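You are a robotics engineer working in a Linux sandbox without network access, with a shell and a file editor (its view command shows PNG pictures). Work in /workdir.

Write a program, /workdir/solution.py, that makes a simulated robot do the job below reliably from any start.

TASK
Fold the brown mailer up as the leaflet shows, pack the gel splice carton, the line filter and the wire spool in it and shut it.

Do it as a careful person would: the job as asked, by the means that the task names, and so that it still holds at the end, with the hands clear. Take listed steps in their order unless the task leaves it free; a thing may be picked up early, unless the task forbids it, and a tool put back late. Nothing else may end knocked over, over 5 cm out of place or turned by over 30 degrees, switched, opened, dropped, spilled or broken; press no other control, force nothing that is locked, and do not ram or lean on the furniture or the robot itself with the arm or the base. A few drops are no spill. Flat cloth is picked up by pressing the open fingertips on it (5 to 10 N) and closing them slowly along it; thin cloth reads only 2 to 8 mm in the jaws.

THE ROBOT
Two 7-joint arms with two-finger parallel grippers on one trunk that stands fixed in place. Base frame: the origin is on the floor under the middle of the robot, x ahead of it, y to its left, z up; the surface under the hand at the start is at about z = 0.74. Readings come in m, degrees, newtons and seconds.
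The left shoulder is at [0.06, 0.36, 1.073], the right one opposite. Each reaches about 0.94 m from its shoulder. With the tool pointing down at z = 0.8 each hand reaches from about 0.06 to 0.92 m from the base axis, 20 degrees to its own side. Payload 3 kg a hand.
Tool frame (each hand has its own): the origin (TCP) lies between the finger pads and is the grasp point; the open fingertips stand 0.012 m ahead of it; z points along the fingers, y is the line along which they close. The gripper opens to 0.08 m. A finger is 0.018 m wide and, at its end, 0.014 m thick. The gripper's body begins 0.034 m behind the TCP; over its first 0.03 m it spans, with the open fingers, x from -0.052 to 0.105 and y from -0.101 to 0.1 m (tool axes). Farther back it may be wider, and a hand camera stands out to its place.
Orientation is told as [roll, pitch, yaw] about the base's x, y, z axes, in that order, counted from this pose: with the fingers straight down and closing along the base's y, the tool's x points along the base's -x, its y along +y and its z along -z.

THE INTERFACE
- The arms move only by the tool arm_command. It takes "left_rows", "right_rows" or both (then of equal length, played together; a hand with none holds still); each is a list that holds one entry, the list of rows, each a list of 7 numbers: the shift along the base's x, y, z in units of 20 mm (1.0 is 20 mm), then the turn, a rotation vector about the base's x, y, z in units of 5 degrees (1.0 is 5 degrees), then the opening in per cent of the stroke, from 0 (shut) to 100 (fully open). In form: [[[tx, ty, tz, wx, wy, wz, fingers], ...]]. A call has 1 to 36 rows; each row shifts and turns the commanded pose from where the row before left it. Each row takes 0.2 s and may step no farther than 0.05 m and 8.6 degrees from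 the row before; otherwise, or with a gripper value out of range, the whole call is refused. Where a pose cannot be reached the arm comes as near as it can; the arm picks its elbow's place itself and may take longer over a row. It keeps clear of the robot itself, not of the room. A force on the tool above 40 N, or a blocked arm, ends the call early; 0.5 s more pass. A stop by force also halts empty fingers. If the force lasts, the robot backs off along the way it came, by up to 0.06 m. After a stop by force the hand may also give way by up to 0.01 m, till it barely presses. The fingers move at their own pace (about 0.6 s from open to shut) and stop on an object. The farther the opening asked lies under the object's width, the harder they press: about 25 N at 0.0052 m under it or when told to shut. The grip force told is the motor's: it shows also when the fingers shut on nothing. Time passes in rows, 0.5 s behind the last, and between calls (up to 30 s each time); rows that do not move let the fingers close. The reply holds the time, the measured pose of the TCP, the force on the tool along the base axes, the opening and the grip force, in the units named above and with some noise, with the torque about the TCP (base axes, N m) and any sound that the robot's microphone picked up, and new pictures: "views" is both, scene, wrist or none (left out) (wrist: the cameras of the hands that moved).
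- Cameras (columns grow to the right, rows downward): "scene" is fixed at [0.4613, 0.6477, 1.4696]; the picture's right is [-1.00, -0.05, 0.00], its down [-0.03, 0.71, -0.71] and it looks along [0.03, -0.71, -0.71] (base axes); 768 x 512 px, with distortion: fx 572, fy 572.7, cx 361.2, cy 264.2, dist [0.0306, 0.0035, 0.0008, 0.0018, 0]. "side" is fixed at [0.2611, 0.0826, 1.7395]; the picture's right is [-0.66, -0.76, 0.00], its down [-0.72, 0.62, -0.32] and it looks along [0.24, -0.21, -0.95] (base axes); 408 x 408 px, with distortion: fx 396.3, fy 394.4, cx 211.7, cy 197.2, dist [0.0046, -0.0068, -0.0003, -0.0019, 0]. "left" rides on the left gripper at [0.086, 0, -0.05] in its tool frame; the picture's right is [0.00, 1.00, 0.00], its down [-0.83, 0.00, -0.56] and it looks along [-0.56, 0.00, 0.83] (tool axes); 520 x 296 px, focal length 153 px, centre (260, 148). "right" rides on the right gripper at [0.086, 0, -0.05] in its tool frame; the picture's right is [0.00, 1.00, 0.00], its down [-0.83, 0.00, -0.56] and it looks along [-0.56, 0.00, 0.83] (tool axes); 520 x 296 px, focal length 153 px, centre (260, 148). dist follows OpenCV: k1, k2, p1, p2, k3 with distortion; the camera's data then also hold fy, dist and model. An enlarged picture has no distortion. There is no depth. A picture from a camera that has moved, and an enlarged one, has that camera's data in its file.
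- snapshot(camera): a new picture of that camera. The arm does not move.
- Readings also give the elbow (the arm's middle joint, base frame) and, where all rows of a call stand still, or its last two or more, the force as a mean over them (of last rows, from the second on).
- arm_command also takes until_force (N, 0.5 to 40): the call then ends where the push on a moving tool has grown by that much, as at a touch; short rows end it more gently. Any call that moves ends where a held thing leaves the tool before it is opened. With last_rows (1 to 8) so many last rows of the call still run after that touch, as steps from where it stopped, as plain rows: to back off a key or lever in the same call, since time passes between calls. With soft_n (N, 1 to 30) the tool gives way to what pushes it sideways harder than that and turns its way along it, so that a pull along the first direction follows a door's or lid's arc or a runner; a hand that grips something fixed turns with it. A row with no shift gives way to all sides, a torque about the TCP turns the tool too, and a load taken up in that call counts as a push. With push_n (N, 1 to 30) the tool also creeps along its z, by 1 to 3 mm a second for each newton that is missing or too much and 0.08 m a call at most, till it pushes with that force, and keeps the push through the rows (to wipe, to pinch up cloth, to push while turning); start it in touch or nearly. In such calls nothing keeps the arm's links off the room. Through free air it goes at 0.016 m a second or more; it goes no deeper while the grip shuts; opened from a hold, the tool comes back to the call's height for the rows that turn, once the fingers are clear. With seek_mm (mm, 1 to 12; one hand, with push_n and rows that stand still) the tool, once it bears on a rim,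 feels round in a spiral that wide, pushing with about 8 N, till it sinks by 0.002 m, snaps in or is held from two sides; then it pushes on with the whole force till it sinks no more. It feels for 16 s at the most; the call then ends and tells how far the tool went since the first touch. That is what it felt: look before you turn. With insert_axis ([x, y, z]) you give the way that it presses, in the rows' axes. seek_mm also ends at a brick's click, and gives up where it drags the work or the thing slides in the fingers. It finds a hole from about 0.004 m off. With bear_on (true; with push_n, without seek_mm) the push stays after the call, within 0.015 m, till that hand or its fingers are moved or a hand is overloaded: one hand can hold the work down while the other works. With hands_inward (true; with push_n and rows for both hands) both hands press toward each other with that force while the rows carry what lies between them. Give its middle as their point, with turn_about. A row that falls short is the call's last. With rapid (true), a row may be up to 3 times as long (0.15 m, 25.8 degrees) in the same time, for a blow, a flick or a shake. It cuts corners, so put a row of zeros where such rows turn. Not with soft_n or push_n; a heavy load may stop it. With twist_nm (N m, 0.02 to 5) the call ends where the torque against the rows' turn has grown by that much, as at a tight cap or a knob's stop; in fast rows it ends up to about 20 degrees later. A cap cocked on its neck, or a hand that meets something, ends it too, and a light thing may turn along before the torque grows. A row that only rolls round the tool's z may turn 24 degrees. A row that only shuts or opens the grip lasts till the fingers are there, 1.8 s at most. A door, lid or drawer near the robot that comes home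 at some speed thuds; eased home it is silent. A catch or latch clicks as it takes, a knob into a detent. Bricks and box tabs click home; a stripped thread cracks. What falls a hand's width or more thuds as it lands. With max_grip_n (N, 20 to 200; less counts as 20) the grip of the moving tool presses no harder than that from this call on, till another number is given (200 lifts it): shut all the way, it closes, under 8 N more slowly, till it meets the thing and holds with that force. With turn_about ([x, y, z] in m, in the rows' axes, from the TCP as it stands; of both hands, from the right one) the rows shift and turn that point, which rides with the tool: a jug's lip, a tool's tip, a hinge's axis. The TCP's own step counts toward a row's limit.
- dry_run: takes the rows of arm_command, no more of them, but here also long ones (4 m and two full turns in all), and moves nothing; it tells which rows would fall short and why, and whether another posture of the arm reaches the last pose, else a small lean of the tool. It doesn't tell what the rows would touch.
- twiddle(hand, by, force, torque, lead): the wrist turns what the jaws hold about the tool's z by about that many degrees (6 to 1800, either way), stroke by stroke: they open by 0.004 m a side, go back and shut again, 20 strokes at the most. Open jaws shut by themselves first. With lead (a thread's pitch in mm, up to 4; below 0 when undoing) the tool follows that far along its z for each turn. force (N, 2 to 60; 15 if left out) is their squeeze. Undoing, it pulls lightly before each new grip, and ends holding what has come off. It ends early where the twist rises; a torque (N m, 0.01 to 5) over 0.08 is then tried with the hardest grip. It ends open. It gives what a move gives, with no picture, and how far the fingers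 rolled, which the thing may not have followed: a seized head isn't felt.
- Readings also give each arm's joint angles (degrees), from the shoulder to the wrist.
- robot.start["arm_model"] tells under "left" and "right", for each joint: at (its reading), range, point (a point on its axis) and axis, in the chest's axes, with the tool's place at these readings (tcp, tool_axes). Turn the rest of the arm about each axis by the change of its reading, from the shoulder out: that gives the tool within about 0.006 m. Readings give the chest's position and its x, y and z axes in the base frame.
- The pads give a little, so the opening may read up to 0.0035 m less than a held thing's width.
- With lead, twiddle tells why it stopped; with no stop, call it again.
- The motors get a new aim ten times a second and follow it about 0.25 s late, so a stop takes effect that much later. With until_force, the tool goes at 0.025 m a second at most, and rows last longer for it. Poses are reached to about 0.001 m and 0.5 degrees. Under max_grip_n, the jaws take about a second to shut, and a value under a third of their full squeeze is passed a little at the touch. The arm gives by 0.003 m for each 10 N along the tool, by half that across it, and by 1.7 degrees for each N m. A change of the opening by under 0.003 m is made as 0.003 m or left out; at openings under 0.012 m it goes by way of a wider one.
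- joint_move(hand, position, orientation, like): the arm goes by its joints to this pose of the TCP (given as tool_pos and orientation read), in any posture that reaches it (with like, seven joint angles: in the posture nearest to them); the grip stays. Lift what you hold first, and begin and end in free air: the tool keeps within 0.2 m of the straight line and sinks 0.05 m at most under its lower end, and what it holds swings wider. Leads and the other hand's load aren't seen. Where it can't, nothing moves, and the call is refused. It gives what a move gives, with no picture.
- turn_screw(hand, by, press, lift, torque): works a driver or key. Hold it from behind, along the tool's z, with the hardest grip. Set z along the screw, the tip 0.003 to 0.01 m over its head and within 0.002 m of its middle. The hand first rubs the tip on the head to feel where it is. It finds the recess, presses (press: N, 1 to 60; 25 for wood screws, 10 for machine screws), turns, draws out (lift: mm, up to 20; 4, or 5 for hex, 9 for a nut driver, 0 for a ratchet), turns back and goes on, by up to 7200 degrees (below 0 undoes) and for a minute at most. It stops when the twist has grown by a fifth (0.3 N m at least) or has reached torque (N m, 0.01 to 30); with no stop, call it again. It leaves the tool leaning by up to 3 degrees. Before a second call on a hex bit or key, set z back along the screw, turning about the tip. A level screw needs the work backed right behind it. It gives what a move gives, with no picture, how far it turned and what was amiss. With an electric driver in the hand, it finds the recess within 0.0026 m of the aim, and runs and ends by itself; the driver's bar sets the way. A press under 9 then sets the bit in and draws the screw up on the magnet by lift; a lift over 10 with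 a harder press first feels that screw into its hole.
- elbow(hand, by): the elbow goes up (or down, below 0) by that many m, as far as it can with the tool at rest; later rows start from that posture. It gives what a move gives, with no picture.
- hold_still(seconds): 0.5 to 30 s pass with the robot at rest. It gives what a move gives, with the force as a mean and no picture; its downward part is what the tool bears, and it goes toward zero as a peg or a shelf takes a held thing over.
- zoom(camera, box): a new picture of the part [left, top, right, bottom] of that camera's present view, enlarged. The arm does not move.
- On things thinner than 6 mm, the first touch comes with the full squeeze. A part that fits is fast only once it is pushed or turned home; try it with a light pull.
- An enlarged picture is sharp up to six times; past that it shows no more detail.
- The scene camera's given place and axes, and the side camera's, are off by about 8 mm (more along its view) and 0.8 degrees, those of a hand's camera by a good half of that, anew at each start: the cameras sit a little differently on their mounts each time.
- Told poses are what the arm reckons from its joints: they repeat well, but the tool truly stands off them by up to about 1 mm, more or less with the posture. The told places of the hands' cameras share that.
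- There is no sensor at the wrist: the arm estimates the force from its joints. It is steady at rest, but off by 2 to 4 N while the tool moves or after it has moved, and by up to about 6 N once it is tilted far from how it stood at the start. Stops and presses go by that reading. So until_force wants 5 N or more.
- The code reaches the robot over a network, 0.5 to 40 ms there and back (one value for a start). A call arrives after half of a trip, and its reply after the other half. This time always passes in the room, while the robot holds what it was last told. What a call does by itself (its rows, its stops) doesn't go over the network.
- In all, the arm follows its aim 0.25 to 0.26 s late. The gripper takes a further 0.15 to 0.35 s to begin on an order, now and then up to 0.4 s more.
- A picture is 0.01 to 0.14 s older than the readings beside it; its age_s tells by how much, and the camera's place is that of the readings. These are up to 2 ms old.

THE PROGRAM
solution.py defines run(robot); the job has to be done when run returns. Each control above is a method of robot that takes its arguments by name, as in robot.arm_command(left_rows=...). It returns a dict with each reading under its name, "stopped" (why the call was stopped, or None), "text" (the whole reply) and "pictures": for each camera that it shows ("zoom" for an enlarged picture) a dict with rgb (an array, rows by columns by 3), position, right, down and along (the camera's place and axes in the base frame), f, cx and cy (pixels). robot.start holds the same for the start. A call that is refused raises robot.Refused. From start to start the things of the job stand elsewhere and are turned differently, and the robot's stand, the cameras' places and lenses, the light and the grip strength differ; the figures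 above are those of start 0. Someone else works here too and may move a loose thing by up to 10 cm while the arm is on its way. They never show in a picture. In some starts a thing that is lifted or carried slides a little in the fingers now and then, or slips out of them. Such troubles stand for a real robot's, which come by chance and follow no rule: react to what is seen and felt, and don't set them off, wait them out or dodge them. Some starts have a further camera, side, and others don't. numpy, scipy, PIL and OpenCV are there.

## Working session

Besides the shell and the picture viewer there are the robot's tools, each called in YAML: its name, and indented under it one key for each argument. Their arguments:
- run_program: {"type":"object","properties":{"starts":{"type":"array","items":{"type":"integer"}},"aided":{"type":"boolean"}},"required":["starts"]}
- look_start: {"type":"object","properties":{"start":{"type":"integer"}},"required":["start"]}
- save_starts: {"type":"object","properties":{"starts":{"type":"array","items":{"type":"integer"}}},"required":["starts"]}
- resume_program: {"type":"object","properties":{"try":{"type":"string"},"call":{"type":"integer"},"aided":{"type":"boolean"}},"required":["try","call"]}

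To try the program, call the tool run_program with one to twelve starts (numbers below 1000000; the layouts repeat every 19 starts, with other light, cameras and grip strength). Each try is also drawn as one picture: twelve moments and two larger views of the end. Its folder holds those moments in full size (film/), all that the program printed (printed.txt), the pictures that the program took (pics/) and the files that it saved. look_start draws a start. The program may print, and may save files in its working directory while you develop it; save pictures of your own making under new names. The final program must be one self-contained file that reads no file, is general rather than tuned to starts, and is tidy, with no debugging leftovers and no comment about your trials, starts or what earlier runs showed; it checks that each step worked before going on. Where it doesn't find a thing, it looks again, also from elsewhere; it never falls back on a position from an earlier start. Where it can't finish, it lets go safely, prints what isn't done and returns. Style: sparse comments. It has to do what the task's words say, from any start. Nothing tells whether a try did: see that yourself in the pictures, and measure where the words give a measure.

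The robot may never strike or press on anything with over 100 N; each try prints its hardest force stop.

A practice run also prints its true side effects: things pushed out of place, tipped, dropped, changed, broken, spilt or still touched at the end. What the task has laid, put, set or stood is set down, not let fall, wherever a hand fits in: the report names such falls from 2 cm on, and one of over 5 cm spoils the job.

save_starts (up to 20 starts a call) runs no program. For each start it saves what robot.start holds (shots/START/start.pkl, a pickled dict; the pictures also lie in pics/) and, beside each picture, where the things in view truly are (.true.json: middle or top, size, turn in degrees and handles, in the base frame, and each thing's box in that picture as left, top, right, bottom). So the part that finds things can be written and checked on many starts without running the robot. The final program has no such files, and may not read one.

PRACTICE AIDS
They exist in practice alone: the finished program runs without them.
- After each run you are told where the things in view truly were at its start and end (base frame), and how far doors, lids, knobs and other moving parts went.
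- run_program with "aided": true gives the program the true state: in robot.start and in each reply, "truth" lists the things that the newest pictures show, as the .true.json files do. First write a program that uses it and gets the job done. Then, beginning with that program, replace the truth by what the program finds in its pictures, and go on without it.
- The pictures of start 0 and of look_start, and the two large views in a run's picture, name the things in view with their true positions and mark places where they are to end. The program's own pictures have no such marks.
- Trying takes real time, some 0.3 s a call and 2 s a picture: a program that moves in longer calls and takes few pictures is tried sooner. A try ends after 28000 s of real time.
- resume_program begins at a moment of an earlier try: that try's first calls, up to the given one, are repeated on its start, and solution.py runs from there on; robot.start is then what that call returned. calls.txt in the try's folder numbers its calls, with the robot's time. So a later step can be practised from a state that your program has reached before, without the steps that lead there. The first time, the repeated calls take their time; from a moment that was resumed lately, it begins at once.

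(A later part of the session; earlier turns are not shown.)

run_program:
  starts: [39,40,41,42,43,44,45,46,47,48,50,51]
  aided: true

```text
start 39: the program ran to its end; ended at 799 s after 440 calls; force stops 3, the hardest at 40 N; side effects: none; picture: runs/075_start39/film.png
truly, at the start (base frame, m): brown mailer middle [0.363, 0.025, 0.741], turned -101.0 degrees; gel splice carton middle [0.444, -0.267, 0.748], turned 155.0 degrees; brown mailer inside top [0.367, 0.024, 0.743], turned -101.0 degrees; line filter middle [0.573, -0.212, 0.749], turned 142.0 degrees; wire spool middle [0.49, 0.294, 0.748], turned -80.0 degrees; brown mailer left inner wall middle [0.4, 0.216, 0.741], turned to -0.0 degrees (shut 90.0, open 0.0); brown mailer left back ear middle [0.466, 0.115, 0.741], turned to 0.0 degrees (shut 90.0, open 0.0); brown mailer left lid wing middle [0.547, 0.093, 0.741], turned to 0.0 degrees (shut 90.0, open 0.0); brown mailer left wall top middle [0.393, 0.181, 0.741], turned to -0.0 degrees (shut 90.0, open 0.0); brown mailer left outer wall middle [0.386, 0.145, 0.741], turned to -0.0 degrees (shut 90.0, open 0.0); brown mailer back wall middle [0.447, 0.009, 0.741], turned to -0.0 degrees (shut 90.0, open 0.0); brown mailer lid middle [0.529, -0.007, 0.741], turned to -0.0 degrees (shut 90.0, open 0.0); splice tray middle [0.585, 0.475, 0.745], turned -1.0 degrees; brown mailer left front ear middle [0.302, 0.146, 0.741], turned to -0.0 degrees (shut 90.0, open 0.0); brown mailer right lid wing middle [0.509, -0.107, 0.741], turned to 0.0 degrees (shut 90.0, open 0.0); brown mailer tuck flap middle [0.607, -0.022, 0.741], turned to -0.0 degrees (shut 90.0, open 0.0)
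truly, at the end (base frame, m): brown mailer middle [0.381, -0.002, 0.741], turned -91.0 degrees; gel splice carton middle [0.383, -0.026, 0.751], turned 179.0 degrees; brown mailer inside top [0.385, -0.002, 0.743], turned -91.0 degrees; line filter middle [0.381, 0.023, 0.752], turned 179.0 degrees; wire spool middle [0.376, -0.027, 0.768], turned -51.0 degrees; brown mailer left wall top middle [0.383, 0.083, 0.809], turned to 90.0 degrees (shut 90.0, open 0.0); brown mailer lid middle [0.382, -0.002, 0.806], turned to 91.5 degrees (shut 90.0, open 0.0); brown mailer left lid wing middle [0.384, 0.071, 0.782], turned to 99.1 degrees (shut 90.0, open 0.0); brown mailer left inner wall middle [0.383, 0.079, 0.776], turned to 89.4 degrees (shut 90.0, open 0.0); brown mailer left outer wall middle [0.383, 0.086, 0.775], turned to 89.6 degrees (shut 90.0, open 0.0); brown mailer left front ear middle [0.354, 0.083, 0.774], turned to 89.4 degrees (shut 90.0, open 0.0); brown mailer left back ear middle [0.411, 0.082, 0.773], turned to 89.5 degrees (shut 90.0, open 0.0); brown mailer tuck flap middle [0.332, -0.001, 0.774], turned to 88.1 degrees (shut 90.0, open 0.0); brown mailer front wall middle [0.329, -0.001, 0.775], turned to 89.5 degrees (shut 90.0, open 0.0); brown mailer right wall top middle [0.379, -0.088, 0.808], turned to 91.4 degrees (shut 90.0, open 0.0); brown mailer back wall middle [0.432, -0.003, 0.775], turned to 90.8 degrees (shut 90.0, open 0.0)
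truly, parts that move: brown mailer left inner wall turns from 90 (shut) to 0 (open) degrees: -0 at the start, -0 to 111.2 on the way, 89.4 at the end; brown mailer left back ear turns from 90 (shut) to 0 (open) degrees: 0 at the start, 0 to 154 on the way, 89.5 at the end; brown mailer left lid wing turns from 90 (shut) to 0 (open) degrees: 0 at the start, -1.9 to 166.1 on the way, 99.1 at the end; brown mailer left wall top turns from 90 (shut) to 0 (open) degrees: -0 at the start, -0 to 99.3 on the way, 90 at the end; brown mailer left outer wall turns from 90 (shut) to 0 (open) degrees: -0 at the start, -0 to 90.4 on the way, 89.6 at the end; brown mailer back wall turns from 90 (shut) to 0 (open) degrees: -0 at the start, -0.1 to 91 on the way, 90.8 at the end; brown mailer lid turns from 90 (shut) to 0 (open) degrees: -0 at the start, -10.9 to 91.5 on the way, 91.5 at the end; brown mailer left front ear turns from 90 (shut) to 0 (open) degrees: -0 at the start, -16.2 to 157.1 on the way, 89.4 at the end
raise the front wall: a hand ran into something
raise the front wall: a hand ran into something
raise the front wall: a hand ran into something
shut the lid: the lid fold does not hold
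DONE

start 40: the program ran to its end; ended at 903 s after 481 calls; force stops 2, the hardest at 40 N; side effects: none; picture: runs/075_start40/film.png
truly, at the start (base frame, m): brown mailer middle [0.677, -0.007, 0.741], turned 77.0 degrees; gel splice carton middle [0.495, -0.335, 0.748], turned -173.0 degrees; brown mailer inside top [0.673, -0.006, 0.743], turned 77.0 degrees; line filter middle [0.489, -0.259, 0.749], turned 50.0 degrees; wire spool middle [0.593, 0.19, 0.748], turned 37.0 degrees; brown mailer right back ear middle [0.619, 0.116, 0.741], turned to 0.0 degrees (shut 90.0, open 0.0); brown mailer right inner wall middle [0.72, 0.183, 0.741], turned to -0.0 degrees (shut 90.0, open 0.0); brown mailer right wall top middle [0.712, 0.148, 0.741], turned to -0.0 degrees (shut 90.0, open 0.0); brown mailer right lid wing middle [0.535, 0.129, 0.741], turned to 0.0 degrees (shut 90.0, open 0.0); brown mailer right outer wall middle [0.704, 0.112, 0.741], turned to -0.0 degrees (shut 90.0, open 0.0); brown mailer back wall middle [0.594, 0.012, 0.741], turned to -0.0 degrees (shut 90.0, open 0.0); brown mailer right front ear middle [0.782, 0.08, 0.741], turned to -0.0 degrees (shut 90.0, open 0.0); brown mailer lid middle [0.513, 0.03, 0.741], turned to -0.0 degrees (shut 90.0, open 0.0); brown mailer tuck flap middle [0.435, 0.047, 0.741], turned to -0.0 degrees (shut 90.0, open 0.0); brown mailer left inner wall middle [0.634, -0.197, 0.741], turned to -0.0 degrees (shut 90.0, open 0.0); brown mailer front wall middle [0.76, -0.026, 0.741], turned to 0.0 degrees (shut 90.0, open 0.0)
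truly, at the end (base frame, m): brown mailer middle [0.46, -0.001, 0.741], turned -88.0 degrees; gel splice carton middle [0.464, -0.026, 0.751], turned -179.0 degrees; brown mailer inside top [0.464, -0.001, 0.743], turned -88.0 degrees; line filter middle [0.46, 0.023, 0.752], turned 3.0 degrees; wire spool middle [0.454, -0.024, 0.768], turned 99.0 degrees; brown mailer left wall top middle [0.457, 0.084, 0.808], turned to 92.8 degrees (shut 90.0, open 0.0); brown mailer lid middle [0.46, -0.001, 0.806], turned to 91.5 degrees (shut 90.0, open 0.0); brown mailer left lid wing middle [0.459, 0.076, 0.782], turned to 90.5 degrees (shut 90.0, open 0.0); brown mailer left inner wall middle [0.457, 0.08, 0.776], turned to 86.6 degrees (shut 90.0, open 0.0); brown mailer left outer wall middle [0.457, 0.087, 0.775], turned to 89.6 degrees (shut 90.0, open 0.0); brown mailer left back ear middle [0.485, 0.085, 0.773], turned to 89.5 degrees (shut 90.0, open 0.0); brown mailer left front ear middle [0.428, 0.083, 0.774], turned to 89.5 degrees (shut 90.0, open 0.0); brown mailer back wall middle [0.511, 0.001, 0.775], turned to 91.0 degrees (shut 90.0, open 0.0); brown mailer right wall top middle [0.463, -0.086, 0.809], turned to 90.3 degrees (shut 90.0, open 0.0); brown mailer tuck flap middle [0.411, -0.003, 0.774], turned to 88.1 degrees (shut 90.0, open 0.0); brown mailer front wall middle [0.408, -0.003, 0.775], turned to 89.3 degrees (shut 90.0, open 0.0)
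truly, parts that move: brown mailer right back ear turns from 90 (shut) to 0 (open) degrees: 0 at the start, 0 to 152.6 on the way, 89.5 at the end; brown mailer right inner wall turns from 90 (shut) to 0 (open) degrees: -0 at the start, -0 to 117.6 on the way, 89.1 at the end; brown mailer right wall top turns from 90 (shut) to 0 (open) degrees: -0 at the start, -0 to 96.7 on the way, 90.3 at the end; brown mailer right lid wing turns from 90 (shut) to 0 (open) degrees: 0 at the start, -1.1 to 157.3 on the way, 91.5 at the end; brown mailer right outer wall turns from 90 (shut) to 0 (open) degrees: -0 at the start, -0 to 90.5 on the way, 89.6 at the end; brown mailer back wall turns from 90 (shut) to 0 (open) degrees: -0 at the start, -0.3 to 91.1 on the way, 91 at the end; brown mailer right front ear turns from 90 (shut) to 0 (open) degrees: -0 at the start, -12.1 to 161.8 on the way, 89.8 at the end; brown mailer lid turns from 90 (shut) to 0 (open) degrees: -0 at the start, -13.3 to 91.5 on the way, 91.5 at the end
raise the front wall: a hand ran into something
raise the front wall: a hand ran into something
DONE

start 41: the program ran to its end; ended at 887 s after 482 calls; force stops 1, the hardest at 40 N; side effects: none; picture: runs/075_start41/film.png
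truly, at the start (base frame, m): brown mailer middle [0.496, -0.047, 0.741], turned 129.0 degrees; gel splice carton middle [0.542, -0.302, 0.748], turned -43.0 degrees; brown mailer inside top [0.493, -0.05, 0.743], turned 129.0 degrees; line filter middle [0.392, -0.323, 0.749], turned 117.0 degrees; wire spool middle [0.645, 0.257, 0.748], turned -103.0 degrees; brown mailer right front ear middle [0.493, 0.089, 0.741], turned to -0.0 degrees (shut 90.0, open 0.0); brown mailer right outer wall middle [0.419, 0.047, 0.741], turned to -0.0 degrees (shut 90.0, open 0.0); brown mailer right wall top middle [0.396, 0.076, 0.741], turned to -0.0 degrees (shut 90.0, open 0.0); brown mailer front wall middle [0.562, 0.006, 0.741], turned to 0.0 degrees (shut 90.0, open 0.0); brown mailer right inner wall middle [0.373, 0.104, 0.741], turned to -0.0 degrees (shut 90.0, open 0.0); brown mailer left inner wall middle [0.619, -0.199, 0.741], turned to -0.0 degrees (shut 90.0, open 0.0); brown mailer left back ear middle [0.499, -0.184, 0.741], turned to 0.0 degrees (shut 90.0, open 0.0); brown mailer left wall top middle [0.596, -0.171, 0.741], turned to -0.0 degrees (shut 90.0, open 0.0); brown mailer left lid wing middle [0.429, -0.232, 0.741], turned to 0.0 degrees (shut 90.0, open 0.0); brown mailer left outer wall middle [0.573, -0.142, 0.741], turned to -0.0 degrees (shut 90.0, open 0.0); brown mailer right back ear middle [0.363, -0.016, 0.741], turned to 0.0 degrees (shut 90.0, open 0.0)
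truly, at the end (base frame, m): brown mailer middle [0.44, 0.028, 0.741], turned -85.0 degrees; gel splice carton middle [0.442, 0.004, 0.751], turned 4.0 degrees; brown mailer inside top [0.444, 0.028, 0.743], turned -85.0 degrees; line filter middle [0.439, 0.053, 0.752], turned 5.0 degrees; wire spool middle [0.435, 0.004, 0.768], turned -39.0 degrees; brown mailer left wall top middle [0.432, 0.113, 0.808], turned to 93.0 degrees (shut 90.0, open 0.0); brown mailer lid middle [0.44, 0.028, 0.806], turned to 91.4 degrees (shut 90.0, open 0.0); brown mailer left lid wing middle [0.435, 0.103, 0.782], turned to 94.6 degrees (shut 90.0, open 0.0); brown mailer left inner wall middle [0.432, 0.109, 0.776], turned to 86.4 degrees (shut 90.0, open 0.0); brown mailer left outer wall middle [0.432, 0.116, 0.775], turned to 89.6 degrees (shut 90.0, open 0.0); brown mailer left back ear middle [0.46, 0.115, 0.773], turned to 89.5 degrees (shut 90.0, open 0.0); brown mailer left front ear middle [0.403, 0.11, 0.774], turned to 89.5 degrees (shut 90.0, open 0.0); brown mailer back wall middle [0.49, 0.032, 0.775], turned to 91.0 degrees (shut 90.0, open 0.0); brown mailer right wall top middle [0.447, -0.057, 0.808], turned to 91.7 degrees (shut 90.0, open 0.0); brown mailer tuck flap middle [0.391, 0.023, 0.774], turned to 88.2 degrees (shut 90.0, open 0.0); brown mailer front wall middle [0.388, 0.023, 0.775], turned to 89.4 degrees (shut 90.0, open 0.0)
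truly, parts that move: brown mailer right front ear turns from 90 (shut) to 0 (open) degrees: -0 at the start, -16.8 to 161 on the way, 89.7 at the end; brown mailer right outer wall turns from 90 (shut) to 0 (open) degrees: -0 at the start, -0 to 90.5 on the way, 89.6 at the end; brown mailer right wall top turns from 90 (shut) to 0 (open) degrees: -0 at the start, -0 to 97.9 on the way, 91.7 at the end; brown mailer front wall turns from 90 (shut) to 0 (open) degrees: 0 at the start, 0 to 142.5 on the way, 89.4 at the end; brown mailer right inner wall turns from 90 (shut) to 0 (open) degrees: -0 at the start, -0 to 117.2 on the way, 87.6 at the end; brown mailer left inner wall turns from 90 (shut) to 0 (open) degrees: -0 at the start, -0 to 107.2 on the way, 86.4 at the end; brown mailer left back ear turns from 90 (shut) to 0 (open) degrees: 0 at the start, 0 to 154.9 on the way, 89.5 at the end; brown mailer left wall top turns from 90 (shut) to 0 (open) degrees: -0 at the start, -0 to 99 on the way, 93 at the end
raise the front wall: a hand ran into something
fold in the right ears: the right back ear fold does not hold
DONE

start 42: the program ran to its end; ended at 744 s after 423 calls; force stops 0; side effects: none; picture: runs/075_start42/film.png
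truly, at the start (base frame, m): brown mailer middle [0.464, 0.012, 0.741], turned -88.0 degrees; gel splice carton middle [0.421, -0.313, 0.748], turned -17.0 degrees; brown mailer inside top [0.468, 0.012, 0.743], turned -88.0 degrees; line filter middle [0.62, -0.296, 0.749], turned -141.0 degrees; wire spool middle [0.692, 0.205, 0.748], turned -13.0 degrees; brown mailer left wall top middle [0.459, 0.171, 0.741], turned to -0.0 degrees (shut 90.0, open 0.0); brown mailer left outer wall middle [0.46, 0.134, 0.741], turned to -0.0 degrees (shut 90.0, open 0.0); brown mailer left back ear middle [0.544, 0.122, 0.741], turned to 0.0 degrees (shut 90.0, open 0.0); brown mailer left inner wall middle [0.458, 0.207, 0.741], turned to -0.0 degrees (shut 90.0, open 0.0); brown mailer left lid wing middle [0.629, 0.118, 0.741], turned to 0.0 degrees (shut 90.0, open 0.0); brown mailer left front ear middle [0.377, 0.117, 0.741], turned to -0.0 degrees (shut 90.0, open 0.0); brown mailer back wall middle [0.549, 0.014, 0.741], turned to -0.0 degrees (shut 90.0, open 0.0); brown mailer right inner wall middle [0.469, -0.183, 0.741], turned to -0.0 degrees (shut 90.0, open 0.0); brown mailer lid middle [0.632, 0.017, 0.741], turned to -0.0 degrees (shut 90.0, open 0.0); brown mailer right wall top middle [0.468, -0.147, 0.741], turned to -0.0 degrees (shut 90.0, open 0.0); brown mailer front wall middle [0.379, 0.009, 0.741], turned to 0.0 degrees (shut 90.0, open 0.0)
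truly, at the end (base frame, m): brown mailer middle [0.438, 0.007, 0.741], turned -88.0 degrees; gel splice carton middle [0.438, -0.016, 0.751], turned 2.0 degrees; brown mailer inside top [0.442, 0.007, 0.743], turned -88.0 degrees; line filter middle [0.437, 0.034, 0.752], turned -178.0 degrees; wire spool middle [0.433, -0.015, 0.768], turned 19.0 degrees; brown mailer left wall top middle [0.434, 0.092, 0.808], turned to 91.9 degrees (shut 90.0, open 0.0); brown mailer lid middle [0.438, 0.007, 0.806], turned to 91.5 degrees (shut 90.0, open 0.0); brown mailer left lid wing middle [0.436, 0.082, 0.782], turned to 94.6 degrees (shut 90.0, open 0.0); brown mailer left inner wall middle [0.434, 0.088, 0.776], turned to 87.5 degrees (shut 90.0, open 0.0); brown mailer left outer wall middle [0.434, 0.095, 0.775], turned to 89.6 degrees (shut 90.0, open 0.0); brown mailer left back ear middle [0.462, 0.093, 0.773], turned to 89.5 degrees (shut 90.0, open 0.0); brown mailer left front ear middle [0.405, 0.091, 0.774], turned to 89.4 degrees (shut 90.0, open 0.0); brown mailer back wall middle [0.488, 0.009, 0.775], turned to 91.0 degrees (shut 90.0, open 0.0); brown mailer right wall top middle [0.441, -0.078, 0.808], turned to 90.5 degrees (shut 90.0, open 0.0); brown mailer tuck flap middle [0.389, 0.005, 0.774], turned to 88.1 degrees (shut 90.0, open 0.0); brown mailer front wall middle [0.386, 0.005, 0.775], turned to 89.3 degrees (shut 90.0, open 0.0)
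truly, parts that move: brown mailer left wall top turns from 90 (shut) to 0 (open) degrees: -0 at the start, -0 to 98.3 on the way, 91.9 at the end; brown mailer left outer wall turns from 90 (shut) to 0 (open) degrees: -0 at the start, -0 to 90.5 on the way, 89.6 at the end; brown mailer left back ear turns from 90 (shut) to 0 (open) degrees: 0 at the start, 0 to 154.9 on the way, 89.5 at the end; brown mailer left inner wall turns from 90 (shut) to 0 (open) degrees: -0 at the start, -0 to 111.8 on the way, 87.5 at the end; brown mailer left lid wing turns from 90 (shut) to 0 (open) degrees: 0 at the start, -0.5 to 160.5 on the way, 94.6 at the end; brown mailer left front ear turns from 90 (shut) to 0 (open) degrees: -0 at the start, -16.8 to 159.1 on the way, 89.4 at the end; brown mailer back wall turns from 90 (shut) to 0 (open) degrees: -0 at the start, -0 to 91.2 on the way, 91 at the end; brown mailer right inner wall turns from 90 (shut) to 0 (open) degrees: -0 at the start, -0 to 119.2 on the way, 88.9 at the end
pack the line filter: the line filter is not in the mailer
DONE

start 43: the program ran to its end; ended at 772 s after 421 calls; force stops 1, the hardest at 40 N; side effects: none; picture: runs/075_start43/film.png
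truly, at the start (base frame, m): brown mailer middle [0.467, -0.009, 0.741], turned -51.0 degrees; gel splice carton middle [0.449, -0.29, 0.748], turned -176.0 degrees; brown mailer inside top [0.47, -0.007, 0.743], turned -51.0 degrees; line filter middle [0.585, -0.267, 0.749], turned -26.0 degrees; wire spool middle [0.791, 0.243, 0.748], turned 53.0 degrees; brown mailer left lid wing middle [0.533, 0.175, 0.741], turned to 0.0 degrees (shut 90.0, open 0.0); brown mailer left back ear middle [0.464, 0.127, 0.741], turned to 0.0 degrees (shut 90.0, open 0.0); brown mailer left outer wall middle [0.39, 0.085, 0.741], turned to -0.0 degrees (shut 90.0, open 0.0); brown mailer left wall top middle [0.367, 0.114, 0.741], turned to -0.0 degrees (shut 90.0, open 0.0); brown mailer right front ear middle [0.469, -0.146, 0.741], turned to -0.0 degrees (shut 90.0, open 0.0); brown mailer right inner wall middle [0.589, -0.161, 0.741], turned to -0.0 degrees (shut 90.0, open 0.0); brown mailer lid middle [0.598, 0.097, 0.741], turned to -0.0 degrees (shut 90.0, open 0.0); brown mailer back wall middle [0.533, 0.044, 0.741], turned to -0.0 degrees (shut 90.0, open 0.0); brown mailer left inner wall middle [0.344, 0.142, 0.741], turned to -0.0 degrees (shut 90.0, open 0.0); brown mailer right wall top middle [0.566, -0.133, 0.741], turned to -0.0 degrees (shut 90.0, open 0.0); brown mailer tuck flap middle [0.659, 0.147, 0.741], turned to -0.0 degrees (shut 90.0, open 0.0)
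truly, at the end (base frame, m): brown mailer middle [0.435, 0.031, 0.741], turned -89.0 degrees; gel splice carton middle [0.434, 0.004, 0.751], turned -178.0 degrees; brown mailer inside top [0.439, 0.031, 0.743], turned -89.0 degrees; line filter middle [0.431, 0.055, 0.752], turned 2.0 degrees; wire spool middle [0.431, 0.006, 0.768], turned 115.0 degrees; brown mailer left wall top middle [0.433, 0.116, 0.808], turned to 92.7 degrees (shut 90.0, open 0.0); brown mailer lid middle [0.435, 0.031, 0.806], turned to 91.5 degrees (shut 90.0, open 0.0); brown mailer left lid wing middle [0.435, 0.105, 0.782], turned to 98.4 degrees (shut 90.0, open 0.0); brown mailer left inner wall middle [0.433, 0.112, 0.776], turned to 86.6 degrees (shut 90.0, open 0.0); brown mailer left outer wall middle [0.433, 0.12, 0.775], turned to 89.6 degrees (shut 90.0, open 0.0); brown mailer left back ear middle [0.461, 0.117, 0.773], turned to 89.5 degrees (shut 90.0, open 0.0); brown mailer left front ear middle [0.404, 0.115, 0.774], turned to 89.5 degrees (shut 90.0, open 0.0); brown mailer back wall middle [0.486, 0.032, 0.775], turned to 91.0 degrees (shut 90.0, open 0.0); brown mailer front wall middle [0.383, 0.03, 0.775], turned to 89.3 degrees (shut 90.0, open 0.0); brown mailer right wall top middle [0.437, -0.054, 0.809], turned to 90.4 degrees (shut 90.0, open 0.0); brown mailer tuck flap middle [0.386, 0.03, 0.774], turned to 88.1 degrees (shut 90.0, open 0.0)
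truly, parts that move: brown mailer left lid wing turns from 90 (shut) to 0 (open) degrees: 0 at the start, -0.9 to 164.7 on the way, 98.4 at the end; brown mailer left back ear turns from 90 (shut) to 0 (open) degrees: 0 at the start, 0 to 154.9 on the way, 89.5 at the end; brown mailer left outer wall turns from 90 (shut) to 0 (open) degrees: -0 at the start, -0 to 90.5 on the way, 89.6 at the end; brown mailer left wall top turns from 90 (shut) to 0 (open) degrees: -0 at the start, -0 to 99.2 on the way, 92.7 at the end; brown mailer right front ear turns from 90 (shut) to 0 (open) degrees: -0 at the start, -11.4 to 162.5 on the way, 89.6 at the end; brown mailer right inner wall turns from 90 (shut) to 0 (open) degrees: -0 at the start, -0 to 118.6 on the way, 89 at the end; brown mailer lid turns from 90 (shut) to 0 (open) degrees: -0 at the start, -12.8 to 91.5 on the way, 91.5 at the end; brown mailer back wall turns from 90 (shut) to 0 (open) degrees: -0 at the start, -0.4 to 91.1 on the way, 91 at the end
raise the front wall: a hand ran into something
DONE

start 44: the program ran to its end; ended at 914 s after 497 calls; force stops 3, the hardest at 40 N; side effects: none; picture: runs/075_start44/film.png
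truly, at the start (base frame, m): brown mailer middle [0.552, 0.057, 0.741], turned 109.0 degrees; gel splice carton middle [0.379, -0.243, 0.748], turned -127.0 degrees; brown mailer inside top [0.549, 0.055, 0.743], turned 109.0 degrees; line filter middle [0.649, -0.231, 0.749], turned 94.0 degrees; wire spool middle [0.683, 0.26, 0.748], turned -74.0 degrees; brown mailer right inner wall middle [0.49, 0.241, 0.741], turned to -0.0 degrees (shut 90.0, open 0.0); brown mailer right wall top middle [0.501, 0.207, 0.741], turned to -0.0 degrees (shut 90.0, open 0.0); brown mailer right outer wall middle [0.513, 0.172, 0.741], turned to -0.0 degrees (shut 90.0, open 0.0); brown mailer right back ear middle [0.439, 0.132, 0.741], turned to 0.0 degrees (shut 90.0, open 0.0); brown mailer right front ear middle [0.597, 0.185, 0.741], turned to -0.0 degrees (shut 90.0, open 0.0); brown mailer right lid wing middle [0.361, 0.099, 0.741], turned to 0.0 degrees (shut 90.0, open 0.0); brown mailer back wall middle [0.472, 0.029, 0.741], turned to -0.0 degrees (shut 90.0, open 0.0); brown mailer front wall middle [0.632, 0.084, 0.741], turned to 0.0 degrees (shut 90.0, open 0.0); brown mailer left inner wall middle [0.615, -0.128, 0.741], turned to -0.0 degrees (shut 90.0, open 0.0); brown mailer left wall top middle [0.604, -0.094, 0.741], turned to -0.0 degrees (shut 90.0, open 0.0); brown mailer lid middle [0.393, 0.002, 0.741], turned to -0.0 degrees (shut 90.0, open 0.0)
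truly, at the end (base frame, m): brown mailer middle [0.43, 0.002, 0.741], turned -85.0 degrees; gel splice carton middle [0.433, -0.023, 0.751], turned -175.0 degrees; brown mailer inside top [0.434, 0.002, 0.743], turned -85.0 degrees; line filter middle [0.428, 0.027, 0.752], turned 4.0 degrees; wire spool middle [0.427, -0.021, 0.768], turned -40.0 degrees; brown mailer left wall top middle [0.423, 0.087, 0.808], turned to 91.4 degrees (shut 90.0, open 0.0); brown mailer lid middle [0.43, 0.002, 0.806], turned to 91.5 degrees (shut 90.0, open 0.0); brown mailer left lid wing middle [0.425, 0.079, 0.782], turned to 90.8 degrees (shut 90.0, open 0.0); brown mailer left inner wall middle [0.423, 0.083, 0.776], turned to 88.0 degrees (shut 90.0, open 0.0); brown mailer left outer wall middle [0.422, 0.09, 0.775], turned to 89.6 degrees (shut 90.0, open 0.0); brown mailer left back ear middle [0.451, 0.089, 0.773], turned to 89.5 degrees (shut 90.0, open 0.0); brown mailer left front ear middle [0.394, 0.084, 0.774], turned to 89.5 degrees (shut 90.0, open 0.0); brown mailer back wall middle [0.481, 0.006, 0.775], turned to 91.1 degrees (shut 90.0, open 0.0); brown mailer tuck flap middle [0.381, -0.002, 0.774], turned to 88.1 degrees (shut 90.0, open 0.0); brown mailer front wall middle [0.378, -0.003, 0.775], turned to 89.3 degrees (shut 90.0, open 0.0); brown mailer right wall top middle [0.437, -0.083, 0.809], turned to 90.3 degrees (shut 90.0, open 0.0)
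truly, parts that move: brown mailer right inner wall turns from 90 (shut) to 0 (open) degrees: -0 at the start, -0 to 117.1 on the way, 89 at the end; brown mailer right wall top turns from 90 (shut) to 0 (open) degrees: -0 at the start, -0 to 97.4 on the way, 90.3 at the end; brown mailer right outer wall turns from 90 (shut) to 0 (open) degrees: -0 at the start, -0 to 90.7 on the way, 89.6 at the end; brown mailer right back ear turns from 90 (shut) to 0 (open) degrees: 0 at the start, 0 to 154.5 on the way, 89.5 at the end; brown mailer right front ear turns from 90 (shut) to 0 (open) degrees: -0 at the start, -14.3 to 164.1 on the way, 89.9 at the end; brown mailer right lid wing turns from 90 (shut) to 0 (open) degrees: 0 at the start, -1.1 to 158.1 on the way, 91.4 at the end; brown mailer back wall turns from 90 (shut) to 0 (open) degrees: -0 at the start, -0.3 to 91.2 on the way, 91.1 at the end; brown mailer front wall turns from 90 (shut) to 0 (open) degrees: 0 at the start, 0 to 141.9 on the way, 89.3 at the end
raise the front wall: a hand ran into something
raise the front wall: a hand ran into something
raise the front wall: a hand ran into something
DONE

start 45: the program ran to its end; ended at 941 s after 528 calls; force stops 5, the hardest at 40 N; side effects: none; picture: runs/075_start45/film.png
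truly, at the start (base frame, m): brown mailer middle [0.491, 0.126, 0.741], turned -83.0 degrees; gel splice carton middle [0.482, -0.224, 0.748], turned 7.0 degrees; brown mailer inside top [0.495, 0.127, 0.743], turned -83.0 degrees; line filter middle [0.631, -0.098, 0.749], turned 33.0 degrees; wire spool middle [0.671, 0.369, 0.748], turned -129.0 degrees; brown mailer right inner wall middle [0.515, -0.067, 0.741], turned to -0.0 degrees (shut 90.0, open 0.0); brown mailer right wall top middle [0.51, -0.031, 0.741], turned to -0.0 degrees (shut 90.0, open 0.0); brown mailer right outer wall middle [0.506, 0.005, 0.741], turned to -0.0 degrees (shut 90.0, open 0.0); brown mailer right back ear middle [0.587, 0.03, 0.741], turned to 0.0 degrees (shut 90.0, open 0.0); brown mailer left inner wall middle [0.467, 0.32, 0.741], turned to -0.0 degrees (shut 90.0, open 0.0); brown mailer left back ear middle [0.56, 0.243, 0.741], turned to 0.0 degrees (shut 90.0, open 0.0); brown mailer left wall top middle [0.471, 0.284, 0.741], turned to -0.0 degrees (shut 90.0, open 0.0); brown mailer left lid wing middle [0.645, 0.248, 0.741], turned to 0.0 degrees (shut 90.0, open 0.0); brown mailer right front ear middle [0.421, 0.009, 0.741], turned to -0.0 degrees (shut 90.0, open 0.0); brown mailer left outer wall middle [0.476, 0.247, 0.741], turned to -0.0 degrees (shut 90.0, open 0.0); brown mailer right lid wing middle [0.67, 0.046, 0.741], turned to 0.0 degrees (shut 90.0, open 0.0)
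truly, at the end (base frame, m): brown mailer middle [0.454, 0.041, 0.741], turned -87.0 degrees; gel splice carton middle [0.456, 0.016, 0.751], turned 3.0 degrees; brown mailer inside top [0.458, 0.041, 0.743], turned -87.0 degrees; line filter middle [0.451, 0.065, 0.752], turned 2.0 degrees; wire spool middle [0.449, 0.016, 0.768], turned -97.0 degrees; brown mailer left wall top middle [0.45, 0.126, 0.808], turned to 91.1 degrees (shut 90.0, open 0.0); brown mailer left lid wing middle [0.446, 0.117, 0.817], turned to 92.6 degrees (shut 90.0, open 0.0); brown mailer right wall top middle [0.458, -0.044, 0.808], turned to 91.4 degrees (shut 90.0, open 0.0); brown mailer right lid wing middle [0.453, -0.035, 0.817], turned to 92.5 degrees (shut 90.0, open 0.0); brown mailer left outer wall middle [0.45, 0.129, 0.775], turned to 89.6 degrees (shut 90.0, open 0.0); brown mailer left front ear middle [0.422, 0.125, 0.773], turned to 89.5 degrees (shut 90.0, open 0.0); brown mailer left inner wall middle [0.45, 0.122, 0.776], turned to 88.3 degrees (shut 90.0, open 0.0); brown mailer right outer wall middle [0.458, -0.047, 0.775], turned to 89.6 degrees (shut 90.0, open 0.0); brown mailer left back ear middle [0.478, 0.127, 0.773], turned to 89.5 degrees (shut 90.0, open 0.0); brown mailer right front ear middle [0.43, -0.045, 0.773], turned to 89.7 degrees (shut 90.0, open 0.0); brown mailer right inner wall middle [0.458, -0.04, 0.776], turned to 88.0 degrees (shut 90.0, open 0.0)
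truly, parts that move: brown mailer right inner wall turns from 90 (shut) to 0 (open) degrees: -0 at the start, -0 to 99.3 on the way, 88 at the end; brown mailer right wall top turns from 90 (shut) to 0 (open) degrees: -0 at the start, -0 to 95.7 on the way, 91.4 at the end; brown mailer right outer wall turns from 90 (shut) to 0 (open) degrees: -0 at the start, -0 to 90.4 on the way, 89.6 at the end; brown mailer right back ear turns from 90 (shut) to 0 (open) degrees: 0 at the start, 0 to 154.8 on the way, 89.5 at the end; brown mailer left inner wall turns from 90 (shut) to 0 (open) degrees: -0 at the start, -0 to 108.4 on the way, 88.3 at the end; brown mailer left back ear turns from 90 (shut) to 0 (open) degrees: 0 at the start, 0 to 155.5 on the way, 89.5 at the end; brown mailer left wall top turns from 90 (shut) to 0 (open) degrees: -0 at the start, -0 to 98.2 on the way, 91.1 at the end; brown mailer left lid wing turns from 90 (shut) to 0 (open) degrees: 0 at the start, -0.5 to 161.6 on the way, 92.6 at the end
raise the front wall: a hand ran into something
raise the front wall: a hand ran into something
raise the front wall: a hand ran into something
shut the lid: a hand ran into something
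shut the lid: the lid fold does not hold
shut the lid: a hand ran into something
shut the lid: the lid fold does not hold
TROUBLE 528 Trouble('failed: shut the lid') []

start 46: the program ran to its end; ended at 694 s after 377 calls; force stops 0; side effects: none; picture: runs/075_start46/film.png
truly, at the start (base frame, m): brown mailer middle [0.446, 0.049, 0.741], turned -92.0 degrees; gel splice carton middle [0.58, -0.149, 0.748], turned -104.0 degrees; brown mailer inside top [0.45, 0.049, 0.743], turned -92.0 degrees; line filter middle [0.361, -0.244, 0.749], turned 73.0 degrees; wire spool middle [0.724, 0.236, 0.748], turned -102.0 degrees; brown mailer left wall top middle [0.451, 0.208, 0.741], turned to -0.0 degrees (shut 90.0, open 0.0); brown mailer left inner wall middle [0.453, 0.244, 0.741], turned to -0.0 degrees (shut 90.0, open 0.0); brown mailer left outer wall middle [0.45, 0.171, 0.741], turned to -0.0 degrees (shut 90.0, open 0.0); brown mailer left back ear middle [0.533, 0.154, 0.741], turned to 0.0 degrees (shut 90.0, open 0.0); brown mailer left front ear middle [0.366, 0.159, 0.741], turned to -0.0 degrees (shut 90.0, open 0.0); brown mailer left lid wing middle [0.618, 0.145, 0.741], turned to 0.0 degrees (shut 90.0, open 0.0); brown mailer right lid wing middle [0.611, -0.058, 0.741], turned to 0.0 degrees (shut 90.0, open 0.0); brown mailer back wall middle [0.532, 0.046, 0.741], turned to -0.0 degrees (shut 90.0, open 0.0); brown mailer right inner wall middle [0.44, -0.146, 0.741], turned to -0.0 degrees (shut 90.0, open 0.0); brown mailer right back ear middle [0.526, -0.061, 0.741], turned to 0.0 degrees (shut 90.0, open 0.0); brown mailer front wall middle [0.362, 0.052, 0.741], turned to 0.0 degrees (shut 90.0, open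 0.0)
truly, at the end (base frame, m): brown mailer middle [0.433, 0.03, 0.741], turned -85.0 degrees; gel splice carton middle [0.436, 0.008, 0.751], turned -174.0 degrees; brown mailer inside top [0.437, 0.031, 0.743], turned -85.0 degrees; line filter middle [0.433, 0.055, 0.752], turned 6.0 degrees; wire spool middle [0.427, 0.007, 0.768], turned -67.0 degrees; brown mailer left wall top middle [0.425, 0.115, 0.809], turned to 90.1 degrees (shut 90.0, open 0.0); brown mailer lid middle [0.433, 0.03, 0.806], turned to 91.5 degrees (shut 90.0, open 0.0); brown mailer left lid wing middle [0.428, 0.106, 0.782], turned to 94.0 degrees (shut 90.0, open 0.0); brown mailer left inner wall middle [0.426, 0.111, 0.776], turned to 89.3 degrees (shut 90.0, open 0.0); brown mailer left outer wall middle [0.425, 0.119, 0.775], turned to 89.6 degrees (shut 90.0, open 0.0); brown mailer left back ear middle [0.453, 0.118, 0.773], turned to 89.5 degrees (shut 90.0, open 0.0); brown mailer left front ear middle [0.396, 0.113, 0.774], turned to 89.4 degrees (shut 90.0, open 0.0); brown mailer back wall middle [0.484, 0.035, 0.775], turned to 91.0 degrees (shut 90.0, open 0.0); brown mailer right wall top middle [0.441, -0.054, 0.808], turned to 91.0 degrees (shut 90.0, open 0.0); brown mailer tuck flap middle [0.384, 0.026, 0.774], turned to 88.1 degrees (shut 90.0, open 0.0); brown mailer front wall middle [0.381, 0.026, 0.775], turned to 89.3 degrees (shut 90.0, open 0.0)
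truly, parts that move: brown mailer left wall top turns from 90 (shut) to 0 (open) degrees: -0 at the start, -0 to 91.5 on the way, 90.1 at the end; brown mailer left inner wall turns from 90 (shut) to 0 (open) degrees: -0 at the start, -0 to 108.6 on the way, 89.3 at the end; brown mailer left outer wall turns from 90 (shut) to 0 (open) degrees: -0 at the start, -0 to 90.4 on the way, 89.6 at the end; brown mailer left back ear turns from 90 (shut) to 0 (open) degrees: 0 at the start, 0 to 154.1 on the way, 89.5 at the end; brown mailer left front ear turns from 90 (shut) to 0 (open) degrees: -0 at the start, -16.6 to 159.3 on the way, 89.4 at the end; brown mailer left lid wing turns from 90 (shut) to 0 (open) degrees: 0 at the start, -1.1 to 162.5 on the way, 94 at the end; brown mailer right lid wing turns from 90 (shut) to 0 (open) degrees: 0 at the start, -1.3 to 159.4 on the way, 92.4 at the end; brown mailer back wall turns from 90 (shut) to 0 (open) degrees: -0 at the start, -0.1 to 91.2 on the way, 91 at the end
DONE

start 47: the program ran to its end; ended at 735 s after 414 calls; force stops 1, the hardest at 40 N; side effects: none; picture: runs/075_start47/film.png
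truly, at the start (base frame, m): brown mailer middle [0.379, -0.017, 0.741], turned -76.0 degrees; gel splice carton middle [0.587, -0.202, 0.748], turned 178.0 degrees; brown mailer inside top [0.383, -0.016, 0.743], turned -76.0 degrees; line filter middle [0.429, -0.332, 0.749], turned -144.0 degrees; wire spool middle [0.601, 0.184, 0.748], turned -34.0 degrees; brown mailer right inner wall middle [0.427, -0.206, 0.741], turned to -0.0 degrees (shut 90.0, open 0.0); brown mailer tuck flap middle [0.62, 0.044, 0.741], turned to -0.0 degrees (shut 90.0, open 0.0); leaflet middle [0.821, -0.032, 0.873], turned -87.0 degrees; brown mailer right wall top middle [0.418, -0.171, 0.741], turned to -0.0 degrees (shut 90.0, open 0.0); brown mailer left lid wing middle [0.518, 0.123, 0.741], turned to 0.0 degrees (shut 90.0, open 0.0); brown mailer lid middle [0.543, 0.024, 0.741], turned to -0.0 degrees (shut 90.0, open 0.0); brown mailer right outer wall middle [0.409, -0.135, 0.741], turned to -0.0 degrees (shut 90.0, open 0.0); brown mailer right back ear middle [0.487, -0.101, 0.741], turned to 0.0 degrees (shut 90.0, open 0.0); brown mailer right front ear middle [0.325, -0.142, 0.741], turned to -0.0 degrees (shut 90.0, open 0.0); brown mailer right lid wing middle [0.567, -0.074, 0.741], turned to 0.0 degrees (shut 90.0, open 0.0); brown mailer left back ear middle [0.434, 0.108, 0.741], turned to 0.0 degrees (shut 90.0, open 0.0)
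truly, at the end (base frame, m): brown mailer middle [0.372, 0.002, 0.741], turned -86.0 degrees; gel splice carton middle [0.374, -0.021, 0.751], turned -175.0 degrees; brown mailer inside top [0.376, 0.002, 0.743], turned -86.0 degrees; line filter middle [0.371, 0.031, 0.752], turned -176.0 degrees; wire spool middle [0.368, -0.019, 0.768], turned 0.0 degrees; brown mailer left wall top middle [0.366, 0.087, 0.808], turned to 90.8 degrees (shut 90.0, open 0.0); brown mailer lid middle [0.373, 0.002, 0.806], turned to 91.4 degrees (shut 90.0, open 0.0); brown mailer left lid wing middle [0.369, 0.077, 0.782], turned to 94.9 degrees (shut 90.0, open 0.0); brown mailer left inner wall middle [0.366, 0.083, 0.776], turned to 88.6 degrees (shut 90.0, open 0.0); brown mailer left outer wall middle [0.366, 0.09, 0.775], turned to 89.6 degrees (shut 90.0, open 0.0); brown mailer left back ear middle [0.394, 0.089, 0.773], turned to 89.5 degrees (shut 90.0, open 0.0); brown mailer left front ear middle [0.337, 0.085, 0.774], turned to 89.4 degrees (shut 90.0, open 0.0); brown mailer back wall middle [0.423, 0.006, 0.775], turned to 90.9 degrees (shut 90.0, open 0.0); brown mailer tuck flap middle [0.324, -0.002, 0.774], turned to 88.2 degrees (shut 90.0, open 0.0); brown mailer right wall top middle [0.379, -0.083, 0.808], turned to 91.6 degrees (shut 90.0, open 0.0); brown mailer front wall middle [0.321, -0.002, 0.775], turned to 89.5 degrees (shut 90.0, open 0.0)
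truly, parts that move: brown mailer right inner wall turns from 90 (shut) to 0 (open) degrees: -0 at the start, -0 to 103.9 on the way, 87.8 at the end; brown mailer tuck flap turns from 90 (shut) to 0 (open) degrees: -0 at the start, -0.7 to 119.1 on the way, 88.2 at the end; brown mailer right wall top turns from 90 (shut) to 0 (open) degrees: -0 at the start, -0 to 98.2 on the way, 91.6 at the end; brown mailer left lid wing turns from 90 (shut) to 0 (open) degrees: 0 at the start, 0 to 160 on the way, 94.9 at the end; brown mailer lid turns from 90 (shut) to 0 (open) degrees: -0 at the start, -12.2 to 91.5 on the way, 91.4 at the end; brown mailer right outer wall turns from 90 (shut) to 0 (open) degrees: -0 at the start, -0 to 90.5 on the way, 89.6 at the end; brown mailer right back ear turns from 90 (shut) to 0 (open) degrees: 0 at the start, 0 to 155.6 on the way, 89.5 at the end; brown mailer right front ear turns from 90 (shut) to 0 (open) degrees: -0 at the start, -14.5 to 160.8 on the way, 89.6 at the end
raise the front wall: a hand ran into something
DONE

start 48: the program ran to its end; ended at 753 s after 420 calls; force stops 1, the hardest at 40 N; side effects: none; picture: runs/075_start48/film.png
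truly, at the start (base frame, m): brown mailer middle [0.421, 0.092, 0.741], turned -62.0 degrees; gel splice carton middle [0.367, -0.145, 0.748], turned 25.0 degrees; brown mailer inside top [0.424, 0.094, 0.743], turned -62.0 degrees; line filter middle [0.559, -0.144, 0.749], turned 36.0 degrees; wire spool middle [0.703, 0.313, 0.748], turned 7.0 degrees; brown mailer right inner wall middle [0.513, -0.079, 0.741], turned to -0.0 degrees (shut 90.0, open 0.0); brown mailer left lid wing middle [0.521, 0.261, 0.741], turned to 0.0 degrees (shut 90.0, open 0.0); brown mailer right wall top middle [0.496, -0.048, 0.741], turned to -0.0 degrees (shut 90.0, open 0.0); brown mailer left back ear middle [0.444, 0.227, 0.741], turned to 0.0 degrees (shut 90.0, open 0.0); brown mailer right outer wall middle [0.478, -0.015, 0.741], turned to -0.0 degrees (shut 90.0, open 0.0); brown mailer lid middle [0.569, 0.172, 0.741], turned to -0.0 degrees (shut 90.0, open 0.0); brown mailer tuck flap middle [0.64, 0.209, 0.741], turned to -0.0 degrees (shut 90.0, open 0.0); brown mailer left inner wall middle [0.329, 0.264, 0.741], turned to -0.0 degrees (shut 90.0, open 0.0); brown mailer left wall top middle [0.346, 0.232, 0.741], turned to -0.0 degrees (shut 90.0, open 0.0); brown mailer right back ear middle [0.545, 0.037, 0.741], turned to 0.0 degrees (shut 90.0, open 0.0); brown mailer left outer wall middle [0.363, 0.2, 0.741], turned to -0.0 degrees (shut 90.0, open 0.0)
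truly, at the end (base frame, m): brown mailer middle [0.433, 0.032, 0.741], turned -87.0 degrees; gel splice carton middle [0.433, 0.01, 0.751], turned 3.0 degrees; brown mailer inside top [0.437, 0.032, 0.743], turned -87.0 degrees; line filter middle [0.432, 0.062, 0.752], turned 2.0 degrees; wire spool middle [0.429, 0.013, 0.768], turned 39.0 degrees; brown mailer left wall top middle [0.428, 0.117, 0.808], turned to 90.8 degrees (shut 90.0, open 0.0); brown mailer lid middle [0.433, 0.032, 0.806], turned to 91.5 degrees (shut 90.0, open 0.0); brown mailer left lid wing middle [0.431, 0.109, 0.782], turned to 90.4 degrees (shut 90.0, open 0.0); brown mailer left inner wall middle [0.429, 0.113, 0.776], turned to 88.6 degrees (shut 90.0, open 0.0); brown mailer left outer wall middle [0.428, 0.121, 0.775], turned to 89.6 degrees (shut 90.0, open 0.0); brown mailer left back ear middle [0.457, 0.118, 0.773], turned to 89.5 degrees (shut 90.0, open 0.0); brown mailer left front ear middle [0.399, 0.116, 0.774], turned to 89.4 degrees (shut 90.0, open 0.0); brown mailer back wall middle [0.483, 0.034, 0.775], turned to 90.9 degrees (shut 90.0, open 0.0); brown mailer tuck flap middle [0.384, 0.03, 0.774], turned to 88.1 degrees (shut 90.0, open 0.0); brown mailer front wall middle [0.381, 0.03, 0.775], turned to 89.4 degrees (shut 90.0, open 0.0); brown mailer right wall top middle [0.437, -0.053, 0.808], turned to 90.7 degrees (shut 90.0, open 0.0)
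truly, parts that move: brown mailer right inner wall turns from 90 (shut) to 0 (open) degrees: -0 at the start, -0 to 118.9 on the way, 88.7 at the end; brown mailer left lid wing turns from 90 (shut) to 0 (open) degrees: 0 at the start, -0.5 to 159.1 on the way, 90.4 at the end; brown mailer right wall top turns from 90 (shut) to 0 (open) degrees: -0 at the start, -0 to 98.4 on the way, 90.7 at the end; brown mailer left back ear turns from 90 (shut) to 0 (open) degrees: 0 at the start, 0 to 151.2 on the way, 89.5 at the end; brown mailer right outer wall turns from 90 (shut) to 0 (open) degrees: -0 at the start, -0 to 90.5 on the way, 89.6 at the end; brown mailer lid turns from 90 (shut) to 0 (open) degrees: -0 at the start, -13.1 to 91.5 on the way, 91.5 at the end; brown mailer tuck flap turns from 90 (shut) to 0 (open) degrees: -0 at the start, -0 to 116.7 on the way, 88.1 at the end; brown mailer left inner wall turns from 90 (shut) to 0 (open) degrees: -0 at the start, -0 to 108.6 on the way, 88.6 at the end
raise the front wall: a hand ran into something
DONE

start 50: the program ran to its end; ended at 174 s after 113 calls; force stops 4, the hardest at 40 N; side effects: none; picture: runs/075_start50/film.png
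truly, at the start (base frame, m): brown mailer middle [0.554, 0.042, 0.741], turned 148.0 degrees; gel splice carton middle [0.696, -0.29, 0.748], turned 11.0 degrees; brown mailer inside top [0.552, 0.039, 0.743], turned 148.0 degrees; line filter middle [0.555, -0.294, 0.749], turned 88.0 degrees; wire spool middle [0.606, 0.26, 0.748], turned -86.0 degrees; brown mailer front wall middle [0.598, 0.114, 0.741], turned to 0.0 degrees (shut 90.0, open 0.0); brown mailer right front ear middle [0.506, 0.17, 0.741], turned to -0.0 degrees (shut 90.0, open 0.0); brown mailer left front ear middle [0.689, 0.057, 0.741], turned to -0.0 degrees (shut 90.0, open 0.0); splice tray middle [0.685, 0.475, 0.745], turned -1.0 degrees; brown mailer left lid wing middle [0.552, -0.154, 0.741], turned to 0.0 degrees (shut 90.0, open 0.0); brown mailer right outer wall middle [0.45, 0.106, 0.741], turned to -0.0 degrees (shut 90.0, open 0.0); brown mailer tuck flap middle [0.423, -0.169, 0.741], turned to -0.0 degrees (shut 90.0, open 0.0); brown mailer right wall top middle [0.419, 0.126, 0.741], turned to -0.0 degrees (shut 90.0, open 0.0); brown mailer left outer wall middle [0.658, -0.022, 0.741], turned to -0.0 degrees (shut 90.0, open 0.0); brown mailer lid middle [0.465, -0.101, 0.741], turned to -0.0 degrees (shut 90.0, open 0.0); brown mailer right inner wall middle [0.388, 0.144, 0.741], turned to -0.0 degrees (shut 90.0, open 0.0)
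truly, at the end (base frame, m): brown mailer middle [0.528, 0.007, 0.742], turned -175.0 degrees; gel splice carton middle [0.726, -0.329, 0.748], turned 0.0 degrees; brown mailer inside top [0.529, 0.003, 0.743], turned -175.0 degrees; line filter middle [0.598, -0.36, 0.749], turned -1.0 degrees; wire spool middle [0.686, 0.313, 0.748], turned -56.0 degrees; brown mailer tuck flap middle [0.549, -0.241, 0.742], turned to 0.0 degrees (shut 90.0, open 0.0); brown mailer right lid wing middle [0.441, -0.169, 0.742], turned to 0.0 degrees (shut 90.0, open 0.0); brown mailer front wall middle [0.521, 0.091, 0.742], turned to 0.0 degrees (shut 90.0, open 0.0); brown mailer right front ear middle [0.414, 0.081, 0.742], turned to 0.0 degrees (shut 90.0, open 0.0); brown mailer lid middle [0.542, -0.161, 0.742], turned to -0.0 degrees (shut 90.0, open 0.0); brown mailer left front ear middle [0.629, 0.099, 0.742], turned to 0.0 degrees (shut 90.0, open 0.0); brown mailer left lid wing middle [0.643, -0.152, 0.742], turned to 0.0 degrees (shut 90.0, open 0.0); brown mailer right back ear middle [0.428, -0.085, 0.742], turned to 0.0 degrees (shut 90.0, open 0.0); brown mailer back wall middle [0.535, -0.078, 0.742], turned to -0.0 degrees (shut 90.0, open 0.0); brown mailer right outer wall middle [0.407, -0.003, 0.742], turned to 0.1 degrees (shut 90.0, open 0.0); brown mailer right wall top middle [0.37, -0.006, 0.742], turned to -0.1 degrees (shut 90.0, open 0.0)
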